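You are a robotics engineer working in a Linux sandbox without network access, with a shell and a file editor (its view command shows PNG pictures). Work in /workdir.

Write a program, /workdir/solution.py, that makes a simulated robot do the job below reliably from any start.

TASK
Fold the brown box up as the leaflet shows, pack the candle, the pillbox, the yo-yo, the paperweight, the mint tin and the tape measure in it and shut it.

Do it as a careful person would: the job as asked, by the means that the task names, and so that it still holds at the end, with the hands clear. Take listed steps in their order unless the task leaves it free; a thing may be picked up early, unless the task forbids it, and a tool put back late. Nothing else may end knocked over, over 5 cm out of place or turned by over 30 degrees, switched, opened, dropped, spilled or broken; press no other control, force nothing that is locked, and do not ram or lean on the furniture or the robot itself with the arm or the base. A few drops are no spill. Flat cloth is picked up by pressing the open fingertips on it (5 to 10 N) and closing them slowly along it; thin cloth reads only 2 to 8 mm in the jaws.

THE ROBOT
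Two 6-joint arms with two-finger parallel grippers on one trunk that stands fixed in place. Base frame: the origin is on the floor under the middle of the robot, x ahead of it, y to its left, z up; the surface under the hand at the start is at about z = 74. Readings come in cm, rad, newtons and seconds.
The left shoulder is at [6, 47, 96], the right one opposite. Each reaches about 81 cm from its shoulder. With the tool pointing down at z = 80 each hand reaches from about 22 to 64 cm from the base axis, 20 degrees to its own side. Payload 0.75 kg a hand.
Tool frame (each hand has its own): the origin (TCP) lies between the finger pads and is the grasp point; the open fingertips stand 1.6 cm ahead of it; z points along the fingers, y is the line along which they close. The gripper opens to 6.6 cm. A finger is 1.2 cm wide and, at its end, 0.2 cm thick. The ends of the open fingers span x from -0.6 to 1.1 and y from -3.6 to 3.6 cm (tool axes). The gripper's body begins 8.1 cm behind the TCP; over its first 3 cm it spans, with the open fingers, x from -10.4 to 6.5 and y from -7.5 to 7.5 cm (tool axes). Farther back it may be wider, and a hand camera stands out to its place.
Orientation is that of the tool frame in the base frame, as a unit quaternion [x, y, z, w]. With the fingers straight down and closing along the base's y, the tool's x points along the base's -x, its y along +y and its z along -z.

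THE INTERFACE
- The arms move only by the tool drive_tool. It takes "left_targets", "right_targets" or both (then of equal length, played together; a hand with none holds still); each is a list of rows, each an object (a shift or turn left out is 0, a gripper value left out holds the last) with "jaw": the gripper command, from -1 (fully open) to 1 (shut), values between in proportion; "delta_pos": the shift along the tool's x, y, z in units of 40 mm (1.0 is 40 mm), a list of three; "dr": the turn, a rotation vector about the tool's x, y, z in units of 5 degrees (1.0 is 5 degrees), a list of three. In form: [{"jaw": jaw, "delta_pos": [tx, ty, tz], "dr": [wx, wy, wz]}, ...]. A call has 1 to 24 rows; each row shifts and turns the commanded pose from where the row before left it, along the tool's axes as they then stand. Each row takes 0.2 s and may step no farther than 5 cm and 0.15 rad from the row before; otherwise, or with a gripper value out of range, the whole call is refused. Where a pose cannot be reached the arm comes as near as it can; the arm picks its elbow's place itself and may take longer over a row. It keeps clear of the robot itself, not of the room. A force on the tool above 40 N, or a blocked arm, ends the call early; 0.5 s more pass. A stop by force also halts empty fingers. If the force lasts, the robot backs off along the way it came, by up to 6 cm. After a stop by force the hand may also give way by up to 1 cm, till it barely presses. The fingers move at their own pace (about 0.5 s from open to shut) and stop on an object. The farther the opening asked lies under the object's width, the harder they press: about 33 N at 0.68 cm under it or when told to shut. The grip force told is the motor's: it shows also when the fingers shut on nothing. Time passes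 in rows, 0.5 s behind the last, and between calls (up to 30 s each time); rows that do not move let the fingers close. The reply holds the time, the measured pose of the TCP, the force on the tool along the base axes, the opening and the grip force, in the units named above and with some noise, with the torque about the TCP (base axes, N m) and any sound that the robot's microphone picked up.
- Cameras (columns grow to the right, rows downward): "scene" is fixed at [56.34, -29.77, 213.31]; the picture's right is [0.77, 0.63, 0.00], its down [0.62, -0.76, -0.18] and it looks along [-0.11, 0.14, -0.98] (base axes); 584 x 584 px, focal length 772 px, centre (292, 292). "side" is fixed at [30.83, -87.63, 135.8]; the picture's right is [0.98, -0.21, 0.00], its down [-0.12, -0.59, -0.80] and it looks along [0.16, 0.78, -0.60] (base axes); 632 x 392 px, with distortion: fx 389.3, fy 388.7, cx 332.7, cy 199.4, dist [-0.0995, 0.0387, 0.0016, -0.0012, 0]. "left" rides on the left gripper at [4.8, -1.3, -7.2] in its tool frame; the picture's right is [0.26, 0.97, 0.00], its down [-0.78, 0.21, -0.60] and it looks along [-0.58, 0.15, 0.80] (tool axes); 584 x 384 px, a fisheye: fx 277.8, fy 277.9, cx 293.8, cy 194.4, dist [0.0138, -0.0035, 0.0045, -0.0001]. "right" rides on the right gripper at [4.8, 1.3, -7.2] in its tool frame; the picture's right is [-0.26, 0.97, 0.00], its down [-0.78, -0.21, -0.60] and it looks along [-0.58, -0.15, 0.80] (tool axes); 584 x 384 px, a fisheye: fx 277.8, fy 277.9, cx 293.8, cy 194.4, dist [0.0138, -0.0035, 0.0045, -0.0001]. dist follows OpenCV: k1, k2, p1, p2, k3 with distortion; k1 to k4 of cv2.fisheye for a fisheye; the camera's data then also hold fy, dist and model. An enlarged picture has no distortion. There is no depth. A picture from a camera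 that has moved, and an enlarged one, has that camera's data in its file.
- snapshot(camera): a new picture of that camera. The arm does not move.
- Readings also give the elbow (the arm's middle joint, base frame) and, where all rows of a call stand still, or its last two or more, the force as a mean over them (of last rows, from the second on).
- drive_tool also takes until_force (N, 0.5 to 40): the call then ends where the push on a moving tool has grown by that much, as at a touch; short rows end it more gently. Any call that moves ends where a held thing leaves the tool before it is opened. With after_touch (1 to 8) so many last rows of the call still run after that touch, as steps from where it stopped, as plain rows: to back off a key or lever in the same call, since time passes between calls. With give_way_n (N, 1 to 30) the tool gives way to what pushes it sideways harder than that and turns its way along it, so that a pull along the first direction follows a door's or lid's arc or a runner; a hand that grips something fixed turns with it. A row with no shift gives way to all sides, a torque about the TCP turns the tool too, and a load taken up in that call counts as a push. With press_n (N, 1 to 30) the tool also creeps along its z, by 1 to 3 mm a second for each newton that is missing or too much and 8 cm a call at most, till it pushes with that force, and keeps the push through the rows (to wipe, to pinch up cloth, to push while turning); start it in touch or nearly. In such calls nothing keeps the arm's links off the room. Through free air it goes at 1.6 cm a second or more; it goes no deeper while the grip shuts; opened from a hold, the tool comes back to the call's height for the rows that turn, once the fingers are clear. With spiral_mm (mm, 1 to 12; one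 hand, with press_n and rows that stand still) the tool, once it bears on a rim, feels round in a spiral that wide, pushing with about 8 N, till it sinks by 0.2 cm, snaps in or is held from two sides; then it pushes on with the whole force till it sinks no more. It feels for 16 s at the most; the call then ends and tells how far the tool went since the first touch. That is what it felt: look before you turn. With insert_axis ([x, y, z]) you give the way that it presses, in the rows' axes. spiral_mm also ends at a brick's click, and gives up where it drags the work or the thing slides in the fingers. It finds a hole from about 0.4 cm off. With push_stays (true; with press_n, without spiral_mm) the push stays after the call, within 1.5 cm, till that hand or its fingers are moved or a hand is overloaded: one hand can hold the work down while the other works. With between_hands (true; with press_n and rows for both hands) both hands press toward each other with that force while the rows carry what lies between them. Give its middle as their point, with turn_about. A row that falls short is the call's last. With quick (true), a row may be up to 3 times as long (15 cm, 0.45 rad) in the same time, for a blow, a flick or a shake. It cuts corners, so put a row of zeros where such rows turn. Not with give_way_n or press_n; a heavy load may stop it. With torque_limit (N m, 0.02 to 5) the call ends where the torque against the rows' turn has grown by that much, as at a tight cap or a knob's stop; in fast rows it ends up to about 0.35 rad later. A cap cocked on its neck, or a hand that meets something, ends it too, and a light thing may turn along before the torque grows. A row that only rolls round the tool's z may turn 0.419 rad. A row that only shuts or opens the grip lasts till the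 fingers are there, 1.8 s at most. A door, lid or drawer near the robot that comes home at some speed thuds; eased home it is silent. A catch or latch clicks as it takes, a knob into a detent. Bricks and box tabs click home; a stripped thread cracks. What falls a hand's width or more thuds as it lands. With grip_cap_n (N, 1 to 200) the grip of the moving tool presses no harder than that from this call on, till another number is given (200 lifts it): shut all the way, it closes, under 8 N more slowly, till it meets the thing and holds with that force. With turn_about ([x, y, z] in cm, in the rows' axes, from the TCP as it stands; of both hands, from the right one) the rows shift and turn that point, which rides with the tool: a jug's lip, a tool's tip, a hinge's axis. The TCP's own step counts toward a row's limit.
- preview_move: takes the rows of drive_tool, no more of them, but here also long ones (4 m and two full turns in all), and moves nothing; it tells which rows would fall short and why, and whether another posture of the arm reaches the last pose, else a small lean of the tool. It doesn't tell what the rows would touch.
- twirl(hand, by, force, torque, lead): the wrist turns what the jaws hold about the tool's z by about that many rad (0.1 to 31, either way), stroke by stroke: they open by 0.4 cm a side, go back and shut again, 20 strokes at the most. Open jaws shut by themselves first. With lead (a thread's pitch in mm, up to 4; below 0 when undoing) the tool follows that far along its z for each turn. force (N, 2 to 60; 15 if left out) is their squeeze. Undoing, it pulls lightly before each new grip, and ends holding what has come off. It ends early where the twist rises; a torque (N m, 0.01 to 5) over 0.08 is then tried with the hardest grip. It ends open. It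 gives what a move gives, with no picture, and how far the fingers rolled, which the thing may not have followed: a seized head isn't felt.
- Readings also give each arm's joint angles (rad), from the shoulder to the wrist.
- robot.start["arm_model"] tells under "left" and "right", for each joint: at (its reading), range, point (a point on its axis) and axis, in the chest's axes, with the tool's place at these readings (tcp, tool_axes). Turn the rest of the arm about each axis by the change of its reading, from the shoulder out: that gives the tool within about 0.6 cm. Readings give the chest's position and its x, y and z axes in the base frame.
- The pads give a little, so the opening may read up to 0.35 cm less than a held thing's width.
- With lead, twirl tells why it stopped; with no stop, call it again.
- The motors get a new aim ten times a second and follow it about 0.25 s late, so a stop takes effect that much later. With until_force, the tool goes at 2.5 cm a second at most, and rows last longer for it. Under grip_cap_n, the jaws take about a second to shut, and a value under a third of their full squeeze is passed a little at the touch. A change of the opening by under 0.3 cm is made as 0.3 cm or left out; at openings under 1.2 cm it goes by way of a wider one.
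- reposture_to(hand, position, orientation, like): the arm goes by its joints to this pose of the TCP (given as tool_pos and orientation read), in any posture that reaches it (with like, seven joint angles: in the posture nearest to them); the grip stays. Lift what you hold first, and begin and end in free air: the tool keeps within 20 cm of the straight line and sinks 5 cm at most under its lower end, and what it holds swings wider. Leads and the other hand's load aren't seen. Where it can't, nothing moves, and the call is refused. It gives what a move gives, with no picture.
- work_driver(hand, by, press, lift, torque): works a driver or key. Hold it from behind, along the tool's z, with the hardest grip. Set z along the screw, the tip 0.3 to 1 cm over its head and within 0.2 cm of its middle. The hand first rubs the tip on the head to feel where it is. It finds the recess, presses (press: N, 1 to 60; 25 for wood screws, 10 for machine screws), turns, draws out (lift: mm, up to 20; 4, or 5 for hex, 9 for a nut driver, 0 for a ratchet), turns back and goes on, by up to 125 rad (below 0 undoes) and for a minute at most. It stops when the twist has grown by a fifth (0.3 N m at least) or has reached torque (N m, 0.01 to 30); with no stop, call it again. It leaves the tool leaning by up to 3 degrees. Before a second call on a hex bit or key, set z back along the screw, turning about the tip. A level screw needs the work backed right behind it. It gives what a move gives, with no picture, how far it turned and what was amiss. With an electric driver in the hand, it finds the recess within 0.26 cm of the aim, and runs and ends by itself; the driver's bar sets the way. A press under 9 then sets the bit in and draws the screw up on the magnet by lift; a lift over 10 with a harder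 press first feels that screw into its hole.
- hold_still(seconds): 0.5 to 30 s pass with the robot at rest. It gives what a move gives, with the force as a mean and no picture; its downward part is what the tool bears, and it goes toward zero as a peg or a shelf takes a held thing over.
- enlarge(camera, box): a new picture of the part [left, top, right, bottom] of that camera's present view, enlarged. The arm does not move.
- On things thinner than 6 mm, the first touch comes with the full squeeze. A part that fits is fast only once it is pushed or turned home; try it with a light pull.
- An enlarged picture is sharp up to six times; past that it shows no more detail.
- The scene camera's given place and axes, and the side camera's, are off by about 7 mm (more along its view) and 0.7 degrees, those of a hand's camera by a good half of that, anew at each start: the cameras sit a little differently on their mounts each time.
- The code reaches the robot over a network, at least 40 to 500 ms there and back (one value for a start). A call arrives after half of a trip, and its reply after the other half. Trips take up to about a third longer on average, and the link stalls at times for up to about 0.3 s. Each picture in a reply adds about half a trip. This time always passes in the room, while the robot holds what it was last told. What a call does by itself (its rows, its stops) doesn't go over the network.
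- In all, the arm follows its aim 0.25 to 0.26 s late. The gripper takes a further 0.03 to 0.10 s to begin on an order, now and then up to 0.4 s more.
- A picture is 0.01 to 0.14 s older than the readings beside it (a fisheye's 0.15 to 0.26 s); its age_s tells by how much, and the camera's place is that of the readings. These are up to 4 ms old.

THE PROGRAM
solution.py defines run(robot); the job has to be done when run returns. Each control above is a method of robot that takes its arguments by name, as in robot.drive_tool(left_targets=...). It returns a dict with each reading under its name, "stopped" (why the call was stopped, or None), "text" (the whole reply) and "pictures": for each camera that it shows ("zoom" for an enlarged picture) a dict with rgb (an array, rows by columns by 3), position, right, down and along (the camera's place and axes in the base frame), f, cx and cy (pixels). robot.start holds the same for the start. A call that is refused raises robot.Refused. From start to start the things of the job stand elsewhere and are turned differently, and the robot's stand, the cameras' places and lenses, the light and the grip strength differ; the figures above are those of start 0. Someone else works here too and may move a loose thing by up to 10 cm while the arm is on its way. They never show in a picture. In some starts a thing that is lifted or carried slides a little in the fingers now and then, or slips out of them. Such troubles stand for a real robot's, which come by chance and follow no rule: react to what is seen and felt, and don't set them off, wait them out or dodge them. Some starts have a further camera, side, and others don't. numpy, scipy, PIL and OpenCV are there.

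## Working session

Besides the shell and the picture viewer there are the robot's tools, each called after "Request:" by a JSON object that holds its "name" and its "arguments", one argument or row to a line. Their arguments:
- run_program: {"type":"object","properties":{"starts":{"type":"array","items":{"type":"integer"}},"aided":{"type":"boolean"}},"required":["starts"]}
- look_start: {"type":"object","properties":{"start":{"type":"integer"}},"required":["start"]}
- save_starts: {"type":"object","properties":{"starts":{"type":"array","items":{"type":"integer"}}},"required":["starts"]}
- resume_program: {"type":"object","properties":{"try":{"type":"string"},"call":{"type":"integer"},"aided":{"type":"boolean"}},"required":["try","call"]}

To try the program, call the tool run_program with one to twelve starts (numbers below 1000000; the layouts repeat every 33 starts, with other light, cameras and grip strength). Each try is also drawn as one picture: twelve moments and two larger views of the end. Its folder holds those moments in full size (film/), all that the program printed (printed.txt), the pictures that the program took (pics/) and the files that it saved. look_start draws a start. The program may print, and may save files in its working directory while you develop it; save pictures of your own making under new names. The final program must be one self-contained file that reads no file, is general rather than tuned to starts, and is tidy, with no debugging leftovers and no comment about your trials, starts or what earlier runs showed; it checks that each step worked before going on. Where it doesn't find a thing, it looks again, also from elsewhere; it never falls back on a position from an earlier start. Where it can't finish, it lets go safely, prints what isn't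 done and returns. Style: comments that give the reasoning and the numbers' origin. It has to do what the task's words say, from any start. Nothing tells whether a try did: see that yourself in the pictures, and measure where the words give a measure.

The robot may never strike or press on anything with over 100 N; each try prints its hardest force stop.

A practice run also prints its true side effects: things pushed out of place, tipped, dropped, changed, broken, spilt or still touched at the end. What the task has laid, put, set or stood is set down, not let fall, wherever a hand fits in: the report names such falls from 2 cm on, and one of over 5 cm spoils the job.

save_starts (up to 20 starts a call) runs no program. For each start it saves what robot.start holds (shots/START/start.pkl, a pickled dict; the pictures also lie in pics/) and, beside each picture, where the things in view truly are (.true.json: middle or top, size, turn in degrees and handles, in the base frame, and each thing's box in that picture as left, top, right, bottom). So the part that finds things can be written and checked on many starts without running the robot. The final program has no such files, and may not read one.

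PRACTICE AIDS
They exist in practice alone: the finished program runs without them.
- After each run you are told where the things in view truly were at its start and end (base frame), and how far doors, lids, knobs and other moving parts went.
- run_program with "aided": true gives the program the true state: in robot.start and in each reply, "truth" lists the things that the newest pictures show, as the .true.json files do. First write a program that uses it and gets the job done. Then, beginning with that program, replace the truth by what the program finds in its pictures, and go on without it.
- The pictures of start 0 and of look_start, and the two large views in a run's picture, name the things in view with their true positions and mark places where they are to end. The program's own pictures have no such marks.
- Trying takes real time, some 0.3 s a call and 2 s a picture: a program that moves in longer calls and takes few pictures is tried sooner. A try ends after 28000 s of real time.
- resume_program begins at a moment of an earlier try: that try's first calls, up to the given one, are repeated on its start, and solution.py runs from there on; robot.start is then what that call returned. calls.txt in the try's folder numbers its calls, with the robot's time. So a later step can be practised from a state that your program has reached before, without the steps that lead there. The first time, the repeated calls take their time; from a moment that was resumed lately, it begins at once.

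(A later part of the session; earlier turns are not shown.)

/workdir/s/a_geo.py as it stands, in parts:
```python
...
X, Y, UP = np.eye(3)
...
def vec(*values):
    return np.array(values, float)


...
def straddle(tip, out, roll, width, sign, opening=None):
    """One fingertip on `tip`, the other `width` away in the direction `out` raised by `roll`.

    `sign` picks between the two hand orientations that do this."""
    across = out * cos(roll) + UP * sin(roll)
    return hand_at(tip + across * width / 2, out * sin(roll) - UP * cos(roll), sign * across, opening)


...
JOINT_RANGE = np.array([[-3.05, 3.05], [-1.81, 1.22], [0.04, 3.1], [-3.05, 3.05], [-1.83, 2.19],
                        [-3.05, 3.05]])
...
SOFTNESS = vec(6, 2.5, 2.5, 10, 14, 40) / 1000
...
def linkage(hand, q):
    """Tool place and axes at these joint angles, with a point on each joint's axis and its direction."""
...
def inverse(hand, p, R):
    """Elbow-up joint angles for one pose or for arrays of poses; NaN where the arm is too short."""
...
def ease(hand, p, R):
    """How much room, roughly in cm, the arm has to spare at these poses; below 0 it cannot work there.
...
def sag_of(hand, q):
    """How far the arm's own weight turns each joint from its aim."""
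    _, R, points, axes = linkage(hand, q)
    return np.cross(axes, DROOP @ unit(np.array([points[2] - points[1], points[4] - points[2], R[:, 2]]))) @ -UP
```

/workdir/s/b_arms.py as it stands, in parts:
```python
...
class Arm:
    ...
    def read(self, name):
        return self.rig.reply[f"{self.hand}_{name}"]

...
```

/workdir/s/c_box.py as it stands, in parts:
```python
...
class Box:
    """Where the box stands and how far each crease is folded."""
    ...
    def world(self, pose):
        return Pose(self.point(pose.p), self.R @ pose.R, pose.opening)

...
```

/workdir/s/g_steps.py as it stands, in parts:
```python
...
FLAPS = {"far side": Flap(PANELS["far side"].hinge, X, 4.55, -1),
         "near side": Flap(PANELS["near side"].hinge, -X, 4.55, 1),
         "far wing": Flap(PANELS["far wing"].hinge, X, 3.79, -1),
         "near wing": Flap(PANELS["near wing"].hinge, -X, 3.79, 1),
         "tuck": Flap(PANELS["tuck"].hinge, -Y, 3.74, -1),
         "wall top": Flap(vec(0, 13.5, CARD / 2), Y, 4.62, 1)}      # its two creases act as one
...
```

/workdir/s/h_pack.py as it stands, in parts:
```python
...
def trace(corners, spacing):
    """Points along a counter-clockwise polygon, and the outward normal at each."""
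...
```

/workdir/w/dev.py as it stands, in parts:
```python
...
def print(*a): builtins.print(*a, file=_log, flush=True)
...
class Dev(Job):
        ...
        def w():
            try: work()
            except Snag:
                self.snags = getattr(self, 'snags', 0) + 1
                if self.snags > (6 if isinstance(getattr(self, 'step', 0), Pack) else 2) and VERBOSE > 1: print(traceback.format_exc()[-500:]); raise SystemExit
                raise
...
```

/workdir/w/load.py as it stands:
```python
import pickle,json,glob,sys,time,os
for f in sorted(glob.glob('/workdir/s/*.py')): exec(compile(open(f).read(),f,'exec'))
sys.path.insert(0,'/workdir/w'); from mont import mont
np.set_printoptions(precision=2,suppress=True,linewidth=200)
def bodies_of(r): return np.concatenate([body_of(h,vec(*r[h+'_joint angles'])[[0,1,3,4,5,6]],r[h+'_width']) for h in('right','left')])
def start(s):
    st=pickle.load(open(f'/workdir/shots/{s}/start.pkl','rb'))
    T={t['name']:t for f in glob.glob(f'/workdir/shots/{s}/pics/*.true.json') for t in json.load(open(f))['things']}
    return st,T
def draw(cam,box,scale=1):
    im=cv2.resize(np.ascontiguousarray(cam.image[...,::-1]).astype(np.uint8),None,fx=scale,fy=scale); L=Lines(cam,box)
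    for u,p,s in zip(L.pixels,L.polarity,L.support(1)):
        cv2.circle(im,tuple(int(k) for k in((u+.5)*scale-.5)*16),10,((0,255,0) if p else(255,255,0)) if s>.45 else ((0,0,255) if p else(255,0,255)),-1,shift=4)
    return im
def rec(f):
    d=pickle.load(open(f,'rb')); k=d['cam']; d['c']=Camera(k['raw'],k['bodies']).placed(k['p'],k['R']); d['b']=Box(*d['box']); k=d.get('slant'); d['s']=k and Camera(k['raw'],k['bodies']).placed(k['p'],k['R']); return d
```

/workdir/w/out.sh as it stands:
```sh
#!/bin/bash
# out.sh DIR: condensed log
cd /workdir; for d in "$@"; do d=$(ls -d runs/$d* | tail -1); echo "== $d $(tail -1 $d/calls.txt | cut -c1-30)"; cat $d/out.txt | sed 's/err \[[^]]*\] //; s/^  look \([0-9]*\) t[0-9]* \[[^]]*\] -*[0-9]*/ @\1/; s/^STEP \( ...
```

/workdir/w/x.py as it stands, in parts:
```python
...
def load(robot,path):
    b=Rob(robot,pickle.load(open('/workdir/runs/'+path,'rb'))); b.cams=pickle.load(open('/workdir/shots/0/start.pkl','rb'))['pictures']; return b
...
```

```bash
cd /workdir; cat w/trc.sh; w/trc.sh 072_start9 340 382; echo; w/trc.sh 072_start12 366 404
```

```text
trc () 
{ 
    awk -v a=$2 -v b=$3 '($1>=a && $1<=b && $1+0>0)' runs/$1/trace.txt | sed 's/  */ /g; s/\[ /[/g; s/ \]/]/g; s/\. / /g; s/ way .*//' | cut -c1-130
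}
trc "$@"
341 544 r 20 Q [7.18 -14.43 15.08] e [-0.19 0.3 -0.14] F [-14 -5 -1.] p0 w6.6/6.6 f0.3
342 549 r 20 Q [0 15.27 9.57] e [-0.36 0.27 -0.32] F [-10 -22 -1.] p0 w6.6/6.6 f0.1
343 550 r 2 Q [-0 15.27 7.34] e [-0.24 0.39 -0.31] F [-12 -21 1.] p0 w6.6/6.6 f0.1
345 551 r 3 [-0 15.27 0.94] e [-0.31 0.2 -0.31] F [-0 1 4.] p0 w6.6/6.6 f0.0
346 552 r 1 [-0 15.27 0.94] e [0.13 -0.3 -0.44] F [5 11 -1.] p0 w6.6/6.6 f0.1
347 553 r 1 [-0 15.27 0.94] e [0.04 -0.03 -0.08] F [-8 -18 0.] p0 w6.6/6.6 f0.1
348 554 r 2 [-0 15.27 0.24] e [-0.11 -0.01 0.09] F [-11 -20 3.] p0 w6.6/6.6 f0.0
349 555 r 1 [-0 15.27 0.23] e [-0.06 0.01 -0.12] F [8 16 9.] p5 w6.6/6.53 f0.0
350 556 r 2 [-0 15.27 0.23] e [-0.06 -0.01 -0.12] F [5 8 10.] p11 w6.6/6.55 f0.0
351 557 r 2 [-0 15.27 0.23] e [-0.06 -0 -0.12] F [-5 -10 18.] p23 w6.6/6.53 f0.0
352 558 r 2 [-0 15.27 0.23] e [-0.05 0.01 -0.12] F [-1 -1 24.] p29 w6.6/6.49 f0.0
353 564 r 2 [-0 15.27 0.23] e [-0.17 0.55 -0.22] F [2 6 19.] p29 w0.0/4.68 f8.8
354 566 r 10 [0 15.27 0.38] e [-0.2 0.53 -0.13] F [10 20 18.] p29 w0.0/4.65 f8.8
355 569 r 8 [-0 14.59 2.09] e [-0.21 0.32 -0.25] F [2 4 20.] p29 w0.0/4.43 f8.0
356 570 r 3 [-0 14.59 2.59] e [-0.25 -0.03 0.1] F [4 6 -7.] p0 w0.0/1.99 f0.0
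357 573 r 8 [0 16.19 1.47] e [-0.15 0.17 0.32] F [-10 -16 3.] p0 w6.6/6.57 f0.0
358 577 r 20 Q [5.91 -14.96 14.67] e [-0.1 0.22 -0.08] F [16 6 -4.] p0 w6.6/6.57 f0.0
359 581 r 17 Q [-6.73 -34.46 18.] e [-0.03 0.28 0.02] F [11 -3 -2.] p0 w6.6/6.57 f0.0
362 588 r 20 Q [6.2 -10.98 14.18] e [-0.19 0.23 -0.2] F [-12 -7 -1.] p0 w6.6/6.57 f0.1
363 592 r 18 Q [0 15.29 7.3] e [-0.32 0.24 -0.31] F [-4 -7 3.] p0 w6.6/6.57 f0.1
365 594 r 3 [0 15.29 0.8] e [-0.19 0.23 -0.17] F [0 2 3.] p0 w6.6/6.57 f0.2
366 595 r 1 [0 15.29 0.8] e [-0.05 -0.16 -0.31] F [12 24 -7.] p0 w6.6/6.57 f0.1
367 596 r 1 [0 15.29 0.8] e [0.08 0.01 0.17] F [-7 -11 -1.] p0 w6.6/6.57 f0.0
368 596 r 1 [0 15.29 0.3] e [0.01 -0.1 -0.2] F [-9 -17 6.] p5 w6.6/6.55 f0.0
369 597 r 2 [0 15.29 0.3] e [0.02 -0.09 -0.2] F [1 1 8.] p8 w6.6/6.58 f0.6
370 598 r 2 [0 15.29 0.3] e [0.02 -0.11 -0.2] F [-5 -8 16.] p20 w6.6/6.57 f0.0
371 599 r 2 [0 15.29 0.3] e [0.01 -0.12 -0.2] F [2 5 19.] p25 w6.6/6.57 f0.0
372 600 r 2 [0 15.29 0.3] e [0.01 -0.11 -0.21] F [-6 -11 22.] p28 w6.6/6.55 f0.0
373 607 r 3 [-0 15.01 0.3] e [0.02 -0.1 -0.19] F [4 6 22.] p28 w5.3/6.02 f9.1
374 608 r 5 [0 14.74 1.27] e [-0.01 -0.11 -0.2] F [9 11 21.] p28 w5.0/5.71 f9.5
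375 610 r 5 [0 14.09 2.01] e [0.01 0.16 -0.25] F [7 12 17.] p28 w4.6/4.84 f7.5
376 612 r 3 [0 14.09 2.41] e [-0.05 -0.15 -0.05] F [1 1 0.] p0 w4.6/4.63 f0.1
377 612 r 1 [0 14.09 2.41] e [-0.03 -0.18 0.09] F [0 1 -10.] p0 w4.6/4.63 f0.1
378 615 r 8 [-0 15.17 1.59] e [0.09 -0.12 0.37] F [-7 -12 3.] p0 w6.6/6.6 f0.1
379 619 r 20 Q [4.05 -17.65 14.82] e [0.05 -0.05 0.08] F [14 4 -4.] p0 w6.6/6.6 f0.0
380 623 r 14 Q [-7.23 -33.88 18.] e [0.04 0.03 0.13] F [12 -2 -3.] p0 w6.6/6.6 f0.0

367 571 r 20 Q [-5.49 11.33 14.68] e [-0.11 -0.18 -0.08] F [-11 -14 -1.] p0 w6.6/6.58 f0.2
368 575 r 14 Q [0 15.27 7.34] e [-0.06 -0.16 -0.22] F [1 1 4.] p0 w6.6/6.58 f0.0
370 576 r 3 [0 15.27 0.94] e [-0.04 -0.14 -0.02] F [4 3 4.] p0 w6.6/6.58 f0.0
371 577 r 1 [0 15.27 0.94] e [-0.03 -0.12 -0.1] F [-20 -17 4.] p0 w6.6/6.58 f0.0
372 578 r 1 [0 15.27 0.94] e [0.04 -0.01 -0.02] F [-21 -19 3.] p0 w6.6/6.58 f0.0
373 579 r 2 [0 15.27 0.24] e [0.14 0.17 0.27] F [-4 -4 4.] p0 w6.6/6.58 f0.1
374 580 r 1 [0 15.27 0.23] e [0.07 0.11 -0.23] F [17 15 7.] p5 w6.6/6.53 f0.3
375 581 r 2 [0 15.27 0.23] e [0.06 0.02 -0.24] F [-9 -9 10.] p11 w6.6/6.6 f0.3
376 582 r 2 [0 15.27 0.23] e [0.06 0.05 -0.28] F [-11 -10 18.] p23 w6.6/6.58 f0.0
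377 584 r 2 [0 15.27 0.23] e [0.06 0.07 -0.3] F [3 2 22.] p29 w6.6/6.55 f0.0
378 584 r 2 [0 15.27 0.23] e [0.05 0.08 -0.32] F [-6 -6 24.] p32 w6.6/6.5 f0.0
379 590 r 2 [0 15.27 0.23] e [-0.03 0.47 -0.39] F [1 1 21.] p32 w0.0/5.12 f10.6
380 593 r 10 [0 15.27 0.39] e [-0.11 0.27 -0.33] F [19 16 21.] p32 w0.0/5.1 f9.2
381 596 r 8 [-0 14.52 2.24] e [-0.11 0.28 -0.31] F [3 7 14.] p28 w0.0/4.5 f10.4
382 598 r 3 [-0 14.52 2.74] e [-0.4 0.1 -0.16] F [6 3 -8.] p0 w0.0/0.0 f1.0
383 600 r 4 [-0 15.97 1.47] e [-0.21 0.18 -0.05] F [-13 -10 4.] p0 w6.6/6.6 f0.1
384 605 r 20 Q [-11.06 3.02 15.94] e [-0.09 0.04 -0.06] F [8 13 -1.] p0 w6.6/6.6 f0.1
385 607 r 9 Q [-13.45 -4.7 18.] e [-0.01 0.06 0.08] F [5 11 -1.] p0 w6.6/6.6 f0.0
388 614 r 20 Q [-4.05 12.24 12.46] e [0.02 -0.24 -0.11] F [-13 -13 -1.] p0 w6.6/6.6 f0.2
389 617 r 9 Q [-0 15.2 7.3] e [-0.01 -0.09 -0.13] F [3 2 5.] p0 w6.6/6.6 f0.0
391 619 r 3 [-0 15.2 0.8] e [-0.05 -0.02 -0.] F [3 2 5.] p0 w6.6/6.6 f0.1
392 619 r 1 [-0 15.2 0.3] e [-0.18 -0.23 -0.29] F [-2 -2 8.] p5 w6.6/6.6 f0.0
393 620 r 2 [-0 15.2 0.3] e [-0.19 -0.24 -0.3] F [-12 -10 11.] p8 w6.6/6.6 f0.0
394 622 r 2 [-0 15.2 0.3] e [-0.18 -0.24 -0.34] F [-8 -7 16.] p18 w6.6/6.55 f0.0
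395 623 r 2 [-0 15.2 0.3] e [-0.17 -0.21 -0.34] F [8 7 21.] p23 w6.6/6.6 f0.1
396 624 r 3 [-0 14.9 0.3] e [-0.17 -0.04 -0.31] F [6 6 18.] p23 w5.2/6.3 f8.6
397 626 r 5 [-0 14.64 1.22] e [-0.21 -0.02 -0.26] F [9 7 18.] p23 w4.9/6.05 f9.2
398 628 r 4 [-0 14.19 1.82] e [-0.23 0.19 -0.21] F [12 8 14.] p23 w4.6/5.3 f5.8
399 628 r 2 [-0 14.19 2.22] e [-0.08 -0.28 -0.35] F [9 7 -9.] p0 w4.6/4.6 f0.2
400 631 r 8 [-0 15.09 1.59] e [-0.21 -0.24 -0.12] F [-14 -10 4.] p0 w6.6/6.6 f0.0
401 636 r 20 Q [-12.41 -0.01 16.28] e [-0.09 -0.02 0.04] F [7 11 -3.] p0 w6.6/6.6 f0.0
402 637 r 5 Q [-13.29 -3.92 18.] e [-0.07 0.01 0.1] F [5 10 -3.] p0 w6.6/6.6 f0.0
```

```bash
cd /workdir; cat > w/lifts.py <<'E'
import sys,re,glob
for d in sys.argv[1:]:
    L=[l for l in open(f'runs/{d}/trace.txt')]
    out=open(f'runs/{d}/out.txt').read().split('\n')
    looks=[(int(l.split()[1]),re.sub(r'.*\] (err \[.*?\] )?','',l) if 'err' in l else l) for l in out if l.startswith('  look')]
    steps=[(int(l.split()[1]),' '.join(l.split()[2:])) for l in out if l.startswith('STEP')]
    for i,l in enumerate(L):
        m=re.search(r'p(\d+) w0\.0/([\d.]+) f',l)
        if not m or int(m[1])<10 or ' r ' not in l: continue
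        if not re.search(r'w6\.\d/|w5\.[89]/',L[i-1]): continue
        n=int(l.split()[0]); st=[s for k,s in steps if k<=n]
        if not st or not st[-1].startswith('folding'): continue
        ws=[]
        for k in L[i:i+4]:
            mm=re.search(r'e \[(.*?)\] F \[(.*?)\] p(\d+) w[\d.]+/([\d.]+)',k)
            if mm:
                e=[float(x) for x in mm[1].split()]; F=[float(x) for x in mm[2].split()]
                ws.append(f'{mm[4]}(Fz{F[2]:.0f} e{e[0]:.1f},{e[1]:.1f},{e[2]:.1f})' if k is l else mm[4])
            else: ws.append('STOP')
        nxt=[t for k,t in looks if k>n]
        print(d[:3],d[9:],n,st[-1][12:].ljust(9),' '.join(ws),'->',nxt[0][-40:] if nxt else '')
E
python3 w/lifts.py 069_start0 070_start1 070_start4 071_start15 071_start4 071_start9 071_start17 072_start1 072_start9 072_start17 072_start4 072_start12 072_start19 | sort -k4,5 -s
```

```text
070 1 105 far side  5.34(Fz20 e0.5,-0.2,-0.2) 4.65 STOP 2.7 -> fs18
070 4 94 far side  5.32(Fz22 e0.2,-0.1,-0.1) 0.87 0.03 6.55 -> fs15/17
071 15 191 far side  4.75(Fz19 e0.5,-0.2,-0.1) 4.16 STOP 1.72 -> fs18
071 4 100 far side  5.24(Fz23 e0.2,-0.1,-0.2) 2.74 0.08 6.61 -> fs20
071 9 92 far side  5.6(Fz25 e0.4,-0.1,0.0) 0.83 0.07 6.34 -> fs3
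071 9 110 far side  5.92(Fz24 e0.2,0.2,0.0) 1.36 0.01 6.6 -> fs3
071 9 130 far side  5.69(Fz25 e0.4,0.1,0.0) 1.59 0.0 6.6 -> fs6
071 9 151 far side  5.75(Fz25 e0.1,0.0,0.0) 0.0 0.05 6.58 -> fs4
071 9 169 far side  5.59(Fz25 e0.3,0.1,0.1) 0.69 0.0 6.38 -> fs0
071 9 189 far side  5.29(Fz22 e0.4,-0.1,0.1) 0.88 0.0 6.6 -> fs0
071 9 209 far side  5.56(Fz24 e0.3,0.0,0.1) 1.59 0.0 6.34 -> fs6
071 17 108 far side  5.29(Fz22 e0.4,-0.2,-0.1) 4.58 1.84 6.6 -> fs16
072 1 189 far side  4.56(Fz19 e0.6,-0.1,-0.2) 4.5 4.14 STOP -> fs16 ns77 nfe0/-8
072 9 91 far side  4.55(Fz20 e0.7,-0.3,-0.1) 4.52 4.13 1.78 -> fs9
072 17 185 far side  4.94(Fz20 e0.5,-0.0,-0.2) 4.9 2.06 0.0 -> fs6 nbe0/-9
072 17 207 far side  4.46(Fz21 e0.6,-0.0,-0.1) 4.44 4.15 STOP -> fs16 nbe0/-9
072 4 149 far side  4.7(Fz21 e0.3,-0.2,-0.3) 4.68 4.12 0.84 -> fs15 nfe0/-10 nbe0/-10
072 12 128 far side  4.88(Fz20 e0.5,0.1,-0.4) 4.83 0.0 0.0 -> fs6
072 12 149 far side  4.33(Fz22 e0.5,0.0,-0.4) 4.3 3.88 STOP -> fs39
072 19 209 far side  4.59(Fz21 e0.6,-0.0,-0.2) 4.55 4.14 STOP -> fs10 nbe0/-8
070 1 484 far wing  5.0(Fz25 e0.1,-0.0,-0.1) 4.05 STOP 1.04 -> fw21/28
071 15 549 far wing  4.52(Fz21 e0.5,-0.2,-0.0) 3.37 STOP 0.0 -> fw16/22
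071 4 464 far wing  4.56(Fz22 e0.2,0.1,-0.2) 2.27 0.0 6.61 -> fw20
072 1 510 far wing  4.54(Fz19 e0.2,-0.0,-0.1) 4.5 0.0 0.0 -> fw18/16
072 12 540 far wing  4.35(Fz20 e0.3,0.0,-0.3) 4.33 4.15 1.95 -> 
070 1 199 near side 5.93(Fz23 e-0.1,-0.1,-0.2) 5.15 STOP 2.81 -> ns27
070 4 181 near side 6.19(Fz24 e0.1,-0.0,-0.1) 4.26 1.46 6.44 -> ns22/28
071 15 258 near side 5.94(Fz24 e0.2,-0.3,-0.1) STOP 5.28 4.29 -> fbe0/-7 ns6
071 15 277 near side 5.45(Fz21 e0.2,-0.3,-0.2) 4.36 STOP 3.2 -> fbe0/-7 ns38
071 4 163 near side 5.66(Fz25 e-0.1,-0.3,-0.1) STOP 6.05 3.47 -> ns16
071 17 207 near side 6.03(Fz26 e-0.1,0.1,-0.0) 5.12 STOP 3.0 -> ns27
072 1 90 near side 5.07(Fz24 e-0.6,0.1,-0.2) 5.05 4.62 STOP -> ns21
072 9 158 near side 4.16(Fz23 e-0.9,-0.1,-0.2) 4.16 0.0 0.0 -> fbe0/-5 ns0
072 9 179 near side 4.47(Fz21 e-0.7,-0.0,-0.2) 4.45 4.21 STOP -> fbe0/-5 ns20/19
072 17 106 near side 4.56(Fz26 e-0.9,0.1,-0.1) 4.54 4.21 STOP -> ns20
072 4 101 near side 5.82(Fz22 e-0.2,-0.1,-0.2) 5.8 STOP 4.12 -> ns24/25
072 12 205 near side 5.08(Fz29 e-0.7,-0.3,-0.3) 5.05 STOP 4.72 -> fbe0/-7 ns10
072 19 135 near side 5.85(Fz23 e0.0,-0.2,-0.2) 5.81 STOP 5.44 -> ns9/13
070 1 522 near wing 5.64(Fz26 e-0.1,-0.1,-0.2) 2.43 0.87 6.59 -> nw3/1
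070 1 541 near wing 5.36(Fz23 e0.1,-0.1,-0.1) STOP 3.88 5.11 -> nw30/30
071 15 592 near wing 5.21(Fz21 e0.1,-0.1,-0.1) 4.36 STOP 2.18 -> T85/81 nw27/29
071 4 530 near wing 5.21(Fz22 e0.1,-0.1,-0.1) 4.34 STOP 1.37 -> nw26/31
072 1 547 near wing 4.92(Fz22 e-0.3,-0.0,-0.2) 4.9 4.22 3.93 -> nw27/29
072 1 585 tuck      3.99(Fz22 e0.1,-0.8,-0.1) 3.97 3.69 STOP -> K9/22
071 15 632 tuck      4.75(Fz27 e0.1,-0.6,-0.0) 4.09 STOP 2.24 -> T85/81 K21/27
071 4 570 tuck      4.98(Fz23 e0.2,-0.4,-0.2) 4.23 STOP 2.16 -> K27/28
070 1 335 wall top  5.95(Fz24 e-0.0,0.1,-0.2) 5.15 STOP 3.08 -> T15
071 15 426 wall top  5.84(Fz24 e0.0,0.2,-0.2) 5.05 STOP 2.94 -> T21
071 4 328 wall top  5.57(Fz22 e-0.2,0.2,-0.2) 3.42 0.0 6.61 -> T12 fbe64
072 1 349 wall top  5.34(Fz18 e-0.0,0.4,-0.2) 5.3 4.67 STOP -> T12
072 9 353 wall top  4.68(Fz19 e-0.2,0.6,-0.2) 4.65 4.43 1.99 -> T9/-0 I0/15
072 17 401 wall top  4.69(Fz17 e-0.2,0.5,-0.1) 4.67 4.44 2.64 -> T14
072 4 321 wall top  4.65(Fz20 e-0.1,0.6,-0.3) 4.62 4.45 0.5 -> T12
072 12 379 wall top  5.12(Fz21 e-0.0,0.5,-0.4) 5.1 4.5 0.0 -> T15/11
072 19 393 wall top  4.74(Fz18 e-0.3,0.5,-0.2) 4.7 4.44 STOP -> T12 nbe60/64
```

```bash
cd /workdir; w/trc.sh 072_start4 94 104; grep -A0 STOP runs/072_start4/trace.txt | head -3 | cut -c1-260; w/trc.sh 072_start12 198 207; w/trc.sh 072_start19 128 137;  w/trc.sh 072_start12 530 546; grep -h "out of reach" runs/072_start12/out.txt | cut -c1-330 | head -2
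```

```text
94 109 r 1 [-11.85 -0 0.94] e [0.04 0.05 0.] F [6 6 -9.] p0 w6.6/6.58 f0.0
95 110 r 2 [-11.85 -0 0.24] e [0.05 0.09 0.04] F [0 2 5.] p0 w6.6/6.58 f0.2
96 110 r 1 [-11.85 0 0.23] e [-0.16 -0 -0.1] F [-5 -6 4.] p5 w6.6/6.58 f0.0
97 111 r 2 [-11.85 0 0.23] e [-0.24 -0.04 -0.2] F [-3 -4 5.] p11 w6.6/6.58 f0.3
98 112 r 2 [-11.85 0 0.23] e [-0.24 -0.05 -0.21] F [-2 -3 16.] p23 w6.6/6.55 f0.1
99 113 r 2 [-11.85 0 0.23] e [-0.25 -0.06 -0.22] F [-2 -2 18.] p31 w6.6/6.55 f0.0
100 114 r 2 [-11.85 0 0.23] e [-0.24 -0.07 -0.21] F [-0 -1 23.] p37 w6.6/6.55 f0.1
101 120 r 2 [-11.85 0 0.23] e [-0.18 -0.07 -0.22] F [-1 0 22.] p37 w0.0/5.82 f9.5
102 123 r 10 [-11.85 0 0.4] e [-0.14 -0.09 -0.1] F [-6 -7 23.] p37 w0.0/5.8 f9.0
103 125 r 8 [-11 -0 2.49] e [-0.14 -0.16 -0.85] F [8 7 -2.] p0 w0.0/4.12 f0.2
104 126 r 2 [-11.14 -0.16 2.58] e [-0.16 -0.04 -0.25] F [11 9 -8.] p0 w0.0/1.62 f0.0
STOP stopped in row 8 (right hand): the force on the tool passed its limit at 40 N (the readings are from after the stop); the commanded pose is now the measured one
--
STOP stopped in row 2 (right hand): the held thing left the tool; the commanded pose is now the measured one
198 309 r 2 [-11.85 0 0.24] e [0.08 -0.05 0.08] F [2 2 5.] p0 w6.6/6.6 f0.1
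199 310 r 1 [-11.85 -0 0.23] e [0 -0.34 -0.21] F [-7 -8 4.] p5 w6.6/6.6 f0.1
200 311 r 2 [-11.85 -0 0.23] e [-0 -0.35 -0.22] F [-7 -8 9.] p11 w6.6/6.6 f0.0
201 312 r 2 [-11.85 -0 0.23] e [-0.02 -0.33 -0.27] F [-5 -6 14.] p23 w6.6/6.6 f0.1
202 313 r 2 [-11.85 -0 0.23] e [-0.03 -0.32 -0.27] F [0 -2 20.] p33 w6.6/6.58 f0.0
203 314 r 2 [-11.85 -0 0.23] e [-0.04 -0.32 -0.29] F [-3 -4 20.] p38 w6.6/6.55 f0.0
204 315 r 2 [-11.85 -0 0.23] e [-0.04 -0.32 -0.3] F [2 3 27.] p42 w6.6/6.55 f0.1
205 321 r 2 [-11.85 -0 0.23] e [-0.73 -0.3 -0.35] F [-4 0 29.] p42 w0.0/5.08 f9.0
206 324 r 10 [-11.85 -0 0.39] e [-0.74 -0.3 -0.25] F [-9 -3 29.] p42 w0.0/5.05 f8.8
207 326 r 8 [-11.11 0 2.23] e [-1.12 -0.12 -0.82] F [7 5 2.] p0 w0.0/4.72 f0.0
128 184 r 2 [-11.85 0 0.24] e [-0.02 -0.03 0.09] F [2 1 5.] p0 w6.6/6.59 f0.1
129 186 r 1 [-11.85 -0 0.23] e [-0.27 -0.05 -0.16] F [-7 -6 4.] p5 w6.6/6.59 f0.0
130 187 r 2 [-11.85 -0 0.23] e [-0.26 -0.16 -0.25] F [-6 -6 6.] p11 w6.6/6.59 f0.1
131 188 r 2 [-11.85 -0 0.23] e [-0.25 -0.16 -0.26] F [-6 -6 14.] p23 w6.6/6.59 f0.1
132 189 r 2 [-11.85 -0 0.23] e [-0.25 -0.17 -0.25] F [-6 -6 20.] p32 w6.6/6.59 f0.1
133 190 r 2 [-11.85 -0 0.23] e [-0.25 -0.17 -0.25] F [-0 1 22.] p37 w6.6/6.59 f0.0
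134 191 r 2 [-11.85 -0 0.23] e [-0.25 -0.17 -0.25] F [-6 -5 24.] p40 w6.6/6.59 f0.0
135 197 r 2 [-11.85 -0 0.23] e [0.02 -0.17 -0.23] F [0 1 23.] p40 w0.0/5.85 f9.4
136 200 r 10 [-11.85 -0 0.4] e [0.04 -0.19 -0.11] F [-6 -7 26.] p40 w0.0/5.81 f8.2
137 202 r 8 [-11 -0 2.5] e [-0.53 -0.18 -1.24] F [7 6 1.] p0 w0.0/5.44 f0.0
530 896 r 3 [10.96 -22.5 0.91] e [-0.09 0.2 -0.05] F [2 0 4.] p0 w5.9/5.9 f0.1
531 897 r 1 [10.96 -22.5 0.91] e [-0.1 -0.13 -0.11] F [-8 -2 3.] p0 w5.9/5.9 f0.0
532 898 r 1 [10.96 -22.5 0.91] e [-0.08 -0.15 -0.11] F [-8 -2 2.] p0 w5.9/5.9 f0.0
533 899 r 1 [10.96 -22.5 0.91] e [-0.05 0.03 -0.06] F [-12 -3 2.] p0 w5.9/5.9 f0.0
534 900 r 2 [10.96 -22.5 0.21] e [0.05 0.05 0.16] F [-10 -2 5.] p0 w5.9/5.9 f0.2
535 901 r 1 [10.95 -22.5 0.21] e [0.22 0.07 -0.16] F [12 2 5.] p5 w5.9/5.88 f0.0
536 902 r 2 [10.95 -22.5 0.21] e [0.2 0.07 -0.18] F [12 3 8.] p11 w5.9/5.9 f0.1
537 903 r 2 [10.95 -22.5 0.21] e [0.19 0.05 -0.23] F [4 1 15.] p23 w5.9/5.9 f0.1
538 904 r 2 [10.95 -22.5 0.21] e [0.19 0.06 -0.26] F [8 2 19.] p31 w5.9/5.9 f0.5
539 905 r 2 [10.95 -22.5 0.21] e [0.23 0.04 -0.29] F [4 1 24.] p37 w5.9/5.88 f0.1
540 911 r 2 [10.95 -22.5 0.21] e [0.35 0.03 -0.33] F [16 3 20.] p37 w0.0/4.35 f9.9
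541 914 r 10 [10.95 -22.5 0.38] e [0.2 -0.01 -0.32] F [18 4 20.] p37 w0.0/4.33 f9.8
542 916 r 8 [10.45 -22.5 1.82] e [0.11 -0.02 -0.71] F [8 6 15.] p37 w0.0/4.15 f8.3
543 917 r 3 [10.56 -22.52 1.86] e [2.03 1.12 1.06] F [-8 -3 4.] p0 w0.0/1.95 f0.0
544 918 r 2 [10.56 -22.52 1.86] e [2.08 1.07 1.05] F [-9 -2 4.] p0 w3.5/3.45 f0.0
545 920 r 6 [9.22 -22.52 11.54] e [0.93 -0.61 -8.18] F [11 3 -8.] p0 w3.5/3.45 f0.1
546 922 r 3 [10.15 -23.13 4.14] e [0.65 0.12 -0.75] F [-1 2 2.] p0 w3.5/3.45 f0.1
    542 ["right hand out of reach, approached as far as the arm can: row 6 (row 6: the arm can't take that pose from this posture; short by 0.4 cm and 0.017 rad)"]
    545 ["right hand out of reach, approached as far as the arm can: row 3 (row 3: the arm can't take that pose from this posture; short by 0.4 cm and 0.035 rad)"]
```

```bash
cd /workdir; cat > /tmp/a.py <<'E'
exec(open('/workdir/w/load.py').read())
import pickle
s=pickle.load(open('runs/072_start12/state_527.pkl','rb'))
b=Box(*s['box']); z=s['right'][0]['zero']; print(b.origin,b.yaw,z)
f=FLAPS['far wing']
for roll in (2,10,20,25,30,35,40):
    pose=b.world(straddle(vec(9.0,-22.5,.3),f.out,roll,4.33,-1))
    q=inverse('right',pose.p,pose.R); p,_,pts,ax=linkage('right',q)
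    give=SOFTNESS*(np.cross(ax,p-pts)@(-37*UP))/100
    print(roll,q,q-z-sag_of('right',q)+give, ease('right',pose.p,pose.R).round(1))
print(JOINT_RANGE.T)
print(start(0)['arm_model']['right'] if callable(start) else '')
E
python3 /tmp/a.py 2>&1 | cut -c1-900; sed -n '540,543p' runs/072_start12/calls.txt
```

```text
[ 37.2 -15.   74. ] 4.2854982231295775 [-0.    0.    0.   -0.05  0.07  0.05]
2 [ 0.23  0.63  1.69 -0.01  0.78 -1.41] [ 0.24  0.66  1.71  0.04  0.72 -1.45] 6.1
10 [ 0.25  0.57  1.83 -0.05  0.57 -1.36] [ 0.25  0.59  1.85 -0.01  0.52 -1.4 ] 3.6
20 [ 0.26  0.5   1.99 -0.21  0.31 -1.19] [ 0.27  0.53  2.01 -0.16  0.28 -1.24] 0.5
25 [ 0.27  0.48  2.07 -0.47  0.18 -0.92] [ 0.28  0.51  2.09 -0.42  0.15 -0.97] -1.0
30 [ 0.28  0.47  2.14 -1.38  0.11 -0.01] [ 0.29  0.5   2.16 -1.33  0.04 -0.06] -2.0
35 [ 0.29  0.47  2.2  -2.36  0.18  0.98] [ 0.3   0.49  2.22 -2.31  0.07  0.93] -1.1
40 [ 0.31  0.48  2.26 -2.65  0.31  1.27] [ 0.31  0.5   2.28 -2.6   0.19  1.22] 0.5
[[-3.05 -1.81  0.04 -3.05 -1.83 -3.05]
 [ 3.05  1.22  3.1   3.05  2.19  3.05]]
Traceback (most recent call last):
  File "/tmp/a.py", line 12, in <module>
    print(start(0)['arm_model']['right'] if callable(start) else '')
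          ~~~~~~~~^^^^^^^^^^^^^
TypeError: tuple indices must be integers or slices, not str
540 911.1 s drive_tool
541 913.7 s drive_tool
542 915.6 s drive_tool
543 917.1 s drive_tool
```

```bash
cd /workdir; for d in 072_start1 072_start4 072_start9 072_start12 072_start17 072_start19; do echo $d; python3 - $d <<'E'
import sys,re
L=open(f'runs/{sys.argv[1]}/out.txt').read().split('\n')
last='';step=''
for i,l in enumerate(L):
    if l.startswith('STEP'): step=l[9:30]
    if l.startswith('  look'): last=re.search(r'\[.*?\] -?\d+',l)[0]
    if 'carry to' in l:
        n=[k for k in L[i:] if k.startswith('  look')][0]
        print('  ',step.ljust(22),last,'=>',l[11:],'->',re.search(r'\[.*?\] -?\d+',n)[0])
E
done; W=110 w/out.sh 072_start1 | tail -7 | cut -c1-900
```

```text
072_start1
   olding the near side   [ 48.8 -13. ] -8 => [ 44. -16.] -8.0 -> [ 43.4 -16. ] -8
   turning the far front  [ 41.1 -15.9] -9 => [ 39. -19.] -8.0 -> [ 39.7 -18.8] -9
   raising the front wal  [ 38.9 -22. ] -8 => [ 38. -14.] -12.0 -> [ 39.  -14.4] -12
   rolling the inner wal  [ 38.9 -14.6] -12 => [ 41. -11.] -4.0 -> [ 41.8 -11. ] -4
   packing the candle, t  [42.5 -8.4] -3 => [ 37. -10.] 8.0 -> [ 37.1 -10.1] 8
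072_start4
                          [ 41.  -18.4] 20 => [ 40. -17.] 16.0 -> [ 40.2 -17.5] 20
   turning the near fron  [ 37.3 -19.2] 21 => [ 41. -17.] -16.0 -> [ 41.3 -17. ] -16
   turning the far front  [ 40.9 -16.8] -14 => [ 36. -22.] 0.0 -> [ 36.4 -21.9] 0
   raising the front wal  [ 36.2 -23.4] 2 => [ 36. -22.] 4.0 -> [ 36.9 -22. ] 4
   rolling the inner wal  [ 36.8 -22. ] 4 => [ 41. -11.] 4.0 -> [ 41.8 -11.1] 4
   rolling the inner wal  [ 41.7 -11.9] 3 => [ 41. -11.] 4.0 -> [ 41.4 -11. ] 4
072_start9
   turning the near back  [39.9 -9.4] -35 => [ 44. -22.] -28.0 -> [ 44.5 -22.2] -28
   folding the wall top   [ 43.9 -21.5] -27 => [ 38. -12.] 12.0 -> [ 38.3 -11.9] 12
   rolling the inner wal  [ 38.5 -13.4] 14 => [ 38. -12.] 12.0 -> [ 38.9 -12.1] 12
   rolling the inner wal  [ 39.4 -12.5] 12 => [ 39. -10.] 8.0 -> [ 39.4 -10.2] 9
072_start12
                          [ 40.3 -27.6] 17 => [ 35. -19.] 28.0 -> [ 36.6 -20.3] 17
                          [ 36.6 -20.3] 17 => [ 36. -20.] 16.0 -> [ 36.1 -20.4] 17
                          [ 36.1 -20.4] 17 => [ 36. -20.] 16.0 -> [ 36.1 -20.4] 17
   folding the near side  [ 34.3 -21.2] 16 => [ 42. -24.] -24.0 -> [ 42.1 -24.2] -24
   raising the front wal  [ 42.5 -26.3] -22 => [ 35. -19.] -8.0 -> [ 35.5 -19.2] -8
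   rolling the inner wal  [ 35.6 -19.2] -8 => [ 37. -14.] 4.0 -> [ 37.7 -14. ] 4
   rolling the inner wal  [ 37.7 -14. ] 4 => [ 37. -14.] 4.0 -> [ 37.1 -14.2] 4
072_start17
   olding the near side   [45.2 -6.8] -9 => [ 41. -10.] -12.0 -> [41.4 -9.9] -10
   folding the far side   [ 44.3 -10.3] -12 => [ 42. -12.] -12.0 -> [ 41.6 -11.9] -12
   turning the near fron  [ 34.  -11.9] -10 => [ 40. -12.] -8.0 -> [ 40.3 -11.9] -8
   turning the far front  [ 39.8 -11.8] -6 => [ 37. -16.] -8.0 -> [ 37.5 -16.1] -8
   rolling the inner wal  [ 37.  -17.8] -6 => [ 41. -11.] -4.0 -> [ 41.8 -11.3] -4
   rolling the inner wal  [ 42.2 -11.9] -5 => [ 42. -10.] -4.0 -> [ 42.1 -10.1] -4
072_start19
                          [ 43.9 -22.5] 9 => [ 42. -17.] 32.0 -> [ 44.  -17.6] 12
                          [ 44.  -17.6] 12 => [ 43. -18.] 24.0 -> [ 43.9 -17.6] 12
                          [ 43.9 -17.6] 12 => [ 43. -18.] 24.0 -> [ 43.9 -17.6] 12
   folding the far side   [ 46.7 -17.7] 10 => [ 46. -19.] -12.0 -> [ 45.6 -18.7] -12
   turning the near back  [ 37.2 -17.7] -11 => [ 42. -23.] -8.0 -> [ 42.7 -23.1] -8
   raising the front wal  [ 41.5 -26.6] -3 => [ 41. -21.] 12.0 -> [ 42.1 -21. ] 12
   rolling the inner wal  [ 42.2 -21. ] 12 => [ 41. -11.] 4.0 -> [ 41.7 -10.9] 4
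285 turning the near front ear in:; way r (20, 1) 0.7; @307 ns68 nfe68
307 turning the near back ear in:; carry to [ 42. -23.] -8.0; @319 nbe0/-8; way r (24, -1) 1.6; @337 ns80 nbe62/64
337 turning the far back ear in:; way r (24, -1) 3.8; @358 fs75 fbe62/63
358 turning the far front ear in:; way r (20, 1) 0.2; @380 fs69 ffe60
380 folding the wall top:; @402 T12 nbe60/64; @422 T15; @443 T34
443 raising the front wall:; carry to [ 41. -21.] 12.0; @455 fs78; way l (-40, 0) 0.4; @476 F30 fs72 ns70; way l (-40, 0) 0.3; @500 F36
500 rolling the inner wall into its slots:; carry to [ 41. -11.] 4.0; @513 F30 T34/1 I0/33 fs78 ffe70; way l -12 1.3;Stopped (the inner wall does not go down); looking again.; @538 F42 T48/1 I0/41 ffe76 ns80 nfe80; way l -12 1.1;Stopped (the inner wall does not go down); looking again.; @565 F38 T60/0 I0/48; way l -12 0.7;Stopped (the inner wall does not go down); looking again.; @591 F32 T70/2 I0/50 nbe60/64; way l -12 0.1;Stopped (the inner wall does not go down); looking again.; @618 F32 T70/1 I0/50 nbe60/64;Giving up: rolling the inner wall into its slots does not take. Not done: rolling the inner wall into its slot;
```

```bash
cd /workdir; cp -r s w/s_bak12a; cat w/ed.py; cat w/mock.py; sed -i 's|d=$(ls -d runs/$d\* \| tail -1)|d=$(ls -d runs/$d runs/${d}_* 2>/dev/null \| head -1)|' w/out.sh; W=110 w/out.sh 072_start1 | tail -8 | cut -c1-700
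```

```text
def sub(path,a,b):
    path='/workdir/'+path; s=open(path).read(); assert s.count(a)==1,(path,a,s.count(a)); open(path,'w').write(s.replace(a,b))
def cut(path,a,b,new):
    path='/workdir/'+path; s=open(path).read(); assert s.count(a)==1,(a,s.count(a)); i=s.index(a); j=s.index(b,i) if b else len(s); open(path,'w').write(s[:i]+new+s[j:])
exec(open('/workdir/w/load.py').read())
DEAD_BAND=DEAD_BAND*0; DEAD_BAND_PER_SAG=DEAD_BAND; SOFTNESS=SOFTNESS*0
class Robot:
    class Refused(Exception): pass
    def __init__(s,st):
        s.start=st; s.r=dict(st); s.t=0; s.n=0; s.worst={}; s.gaps={}; s.tag=''; s.room=None
    def drive_tool(s,quick=False,grip_cap_n=None,**k):
        (key,rows),=k.items(); h=key[:-8]; p,R=s.cmd[h]; assert 1<=len(rows)<=24
        for r in rows:
            d=vec(*r['delta_pos'])*4; w=np.radians(vec(*r['dr'])*5); m=3 if quick else 1; assert np.linalg.norm(d)<=5*m and np.linalg.norm(w)<=.15*m
            p=p+R@d; R=R@spin(w); e=ease(h,p,R); c=s.room.clearance(outline_of(p,R)).min() if s.room else 9
            o=s.worst.get(s.tag,(9,9)); s.worst[s.tag]=(min(o[0],e),min(o[1],c))
            oh='left' if h=='right' else 'right'; g=gap_between(body_of(h,inverse(h,p,R),(1-r['jaw'])*3.3),body_of(oh,inverse(oh,*s.cmd[oh]),s.r[oh+'_width'])); s.gaps[s.tag]=min(s.gaps.get(s.tag,9),g)
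        s.cmd[h]=(p,R); q=inverse(h,p,R); q=q+sag_of(h,q); p,R=forward(h,q)[:2]; s.t+=.2*len(rows)+.8; s.n+=1
        s.r.update({h+'_tool_pos':p,h+'_orientation':Rotation.from_matrix(R).as_quat(),h+'_joint angles':np.insert(q,2,0),h+'_width':(1-r['jaw'])*3.3,h+'_ft_force':[0,0,35],'stopped':None,'text':'','time_s':s.t}); return s.r
    def hold_still(s,seconds): s.t+=seconds; return s.r
class Mock(Job):
    def survey(s):
        t=s.T['brown box']; s.box=s.blank=Box((*t['centre'][:2],74),t['yaw']%360-180); s.overviews=[s.whole]; s.map_room(); s.rig.robot.room=s.room
    def calibrate(s,arm):
        ps=[eased(arm.hand,s.world(k),spare=1) for k in view_poses(arm.hand)]; ok=[p for p in ps if s.room.ease(arm.hand,p.p,p.R)>=0]; s.log.append(f'cal{len(ok)}'); s.rig.robot.tag='cal'
        for p in ok: s.travel(arm,p)
    def box_has_moved(s): return False
    def find_things(s):
        if not hasattr(s,'things'): s.things={k.name:Thing(k,vec(*s.T[k.name]['centre'][:2],74.9),s.T[k.name]['yaw']+90*(k.period==60)) for k in KINDS}
        s.things={n:(t._replace(foot=cell_of(s.box,t.kind),heading=s.box.yaw+90) if n in s.step.set_in else t) for n,t in s.things.items()}
        return dict(s.things)
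    def way(s,need):
        w=super().way(need); e=place_of(s.room,s.box).ease(need.hand,need.ways[w])[0]
        if e<0: s.log.append(f'[{s.rig.robot.tag} {e:.1f}]')
        return w
    def work_through(s,step,later):
        s.step=step; s.rig.robot.tag=type(step).__name__[:6]+''.join(w[0] for w in step.name.split()[-3:]); super().work_through(step,later)
    def look(s,hinges=()):
        s.clear_view(s.surround(1),s.right); A=s.box.angles; st=getattr(s,'step',None)
        if not hinges: return
        if isinstance(st,Fold): h=hinges[0]; A[h]=17 if A[h]<9 else 37 if A[h]<30 and st.bend_to>100 else st.wanted+6
        elif isinstance(st,Ear): A[hinges[1]]=65
        elif isinstance(st,RaiseFront): A.update({'front wall':41,'wall top':30})
        elif isinstance(st,RollFront): A.update(ROLLED); s.rig.clicks=2
        elif isinstance(st,BackEars): A.update({h:92 for h in hinges})
        elif isinstance(st,RaiseBack): A['back wall']=30
        elif isinstance(st,Shut): A.update({'back wall':90,'lid':90})
_c=Carry.run
def cr(self,job,place):
    job.log.append(f'{job.rig.robot.tag}>({place.origin[0]:.0f},{place.origin[1]:.0f},{place.yaw:.0f})'); t=job.rig.robot.tag; job.rig.robot.tag='carry'; _c(self,job,place); job.rig.robot.tag=t
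Carry.run=cr
def take(self,job,thing,move):
    a=job.arms[move.hand]; job.travel(a,move.pick.shifted(4.8*UP)); a.line(move.pick); a.line(move.raised,move.over,move.put); a.line(move.put.shifted(5*UP))
    R=move.put.R@move.pick.R.T; foot=move.put.p+R@(thing.foot-move.pick.p); old=job.things[thing.kind.name]; job.things[thing.kind.name]=Thing(old.kind,foot,old.heading+np.degrees(rotation_vector(R)[2]))
    job.log.append(f"{thing.kind.name[0]}{move.hand[0].upper()}{np.degrees(np.arccos(min(-move.pick.R[2,2],1))):.0f}"+('' if move.packs else f'({foot[0]:.0f},{foot[1]:.0f})'))
    if move.packs: self.set_in.add(thing.kind.name)
_pl=Transfer.plan
Pack.take=take; Pack.bring=lambda *a:None; Pack.tries=15
if __name__=='__main__':
  for n in map(int,sys.argv[1:]):
    st,T=start(n); r=Robot(st); j=Mock(r); j.T=T; r.cmd={a.hand:a.sent[:2] for a in j.rig.arms}; j.log=[]; t0=time.time(); j.run()
    print(n,f't{r.t:.0f} n{r.n} cpu{time.time()-t0:.0f}',' '.join(k for k in j.log if k!='cal8' and not re.match('[cpymt][LR]',k)),'maxpitch',max([int(re.match(r'..(\d+)',k)[1]) for k in j.log if re.match(r'[cpymt][LR]\d',k)],default=-1),'| BAD',' '.join(f'{k}:{a:.1f}/{b:.1f}' for k,(a,b) in r.worst.items() if a<-.8 or b<0 and k[:4]!='Pack'),'| GAP',' '.join(f'{k}:{g:.1f}' for k,g in r.gaps.items() if g<0))
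450 rolling the inner wall into its slots:; carry to [ 41. -11.] -4.0; @462 T26/24 fs77 ffe67 nfe68/65; way l -12 1.6; way l (10, -1) 1.1; 490 click, click; @500 F90
500 folding the far wing:; @517 fw18/16; @538 fw90/89
538 folding the near wing:; @554 nw27/29; @573 nw92/94
573 folding the tuck:; @593 K9/22; @612 K54/55; @629 K66/66 nw90/94
629 squaring the back ears:; way l -22 1.9; @658 fbe94 nbe94
658 raising the back wall:; way r near 2.4; way l -22 1.5; @678 B24/28 L6/-0 nw88/90
678 packing the candle, the pillbox, the yo-yo, the paperweight, the mint tin, the tape measure:; carry to [ 37. -10.] 8.0; @690 B24/29 L6/-1; move 692 candle left [52.5 17.3] -> [32. 3.8] pitch 0 ; @712 B24/29 L6/-1; move 714 candle right [31.6 4. ] -> [ 37.2 -14.1] pitch 0 packs; @738 B24/29 L6/-1; move 739 pillbox left [51.7 26.2] -> [30.4 -8. ] pitch 15 packs; @763 B24/29 L6/-1; move 765 yo-yo left [43.6 16.4] -> [30. 4.2] pitch 0 ; @786 B24/29 L6/-1; move 788 yo-yo right [29.8 4. ] -> [36.1 -7.5] pitch 0 packs; @811 B24/29 L6/-1; move 812 paperweight left [42.6 25.4] -> [32. 4.2] pitch 0 ; @832 B24/29 L6/-1; move 834 paperweight right [31.8 3.8] -> [ 31.4 -13.9] pitch 0 packs; @858 B24/
967 shutting the lid:; taken F89 T81 I98 B90 L68 K66 fbe94 nbe94 [-0.6 -0.2] tilt 0 [0. 7.6 9.5]; nested F89 T81 I98 B86 L76 K95 fbe89 nbe89 [-0.6 -0.4] tilt 0 [0.2 5.9 8.6]; in F89 T81 I98 B87 L85 K100 nfe90 nbe89 [-0.8 -0.5] tilt 0 [0.1 6.2 5.8]; down F89 T81 I98 B86 L92 K88 nfe90 nbe89 [-0.7 -0.4] tilt 0 [-0.5 8. 4.4]; left off F89 T81 I98 B86 L92 K87 fbe90 nbe89 [-0.7 -0.4] tilt 0 [-0.3 8.1 7.3]; @1011 B88 L92 K88/87;
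```

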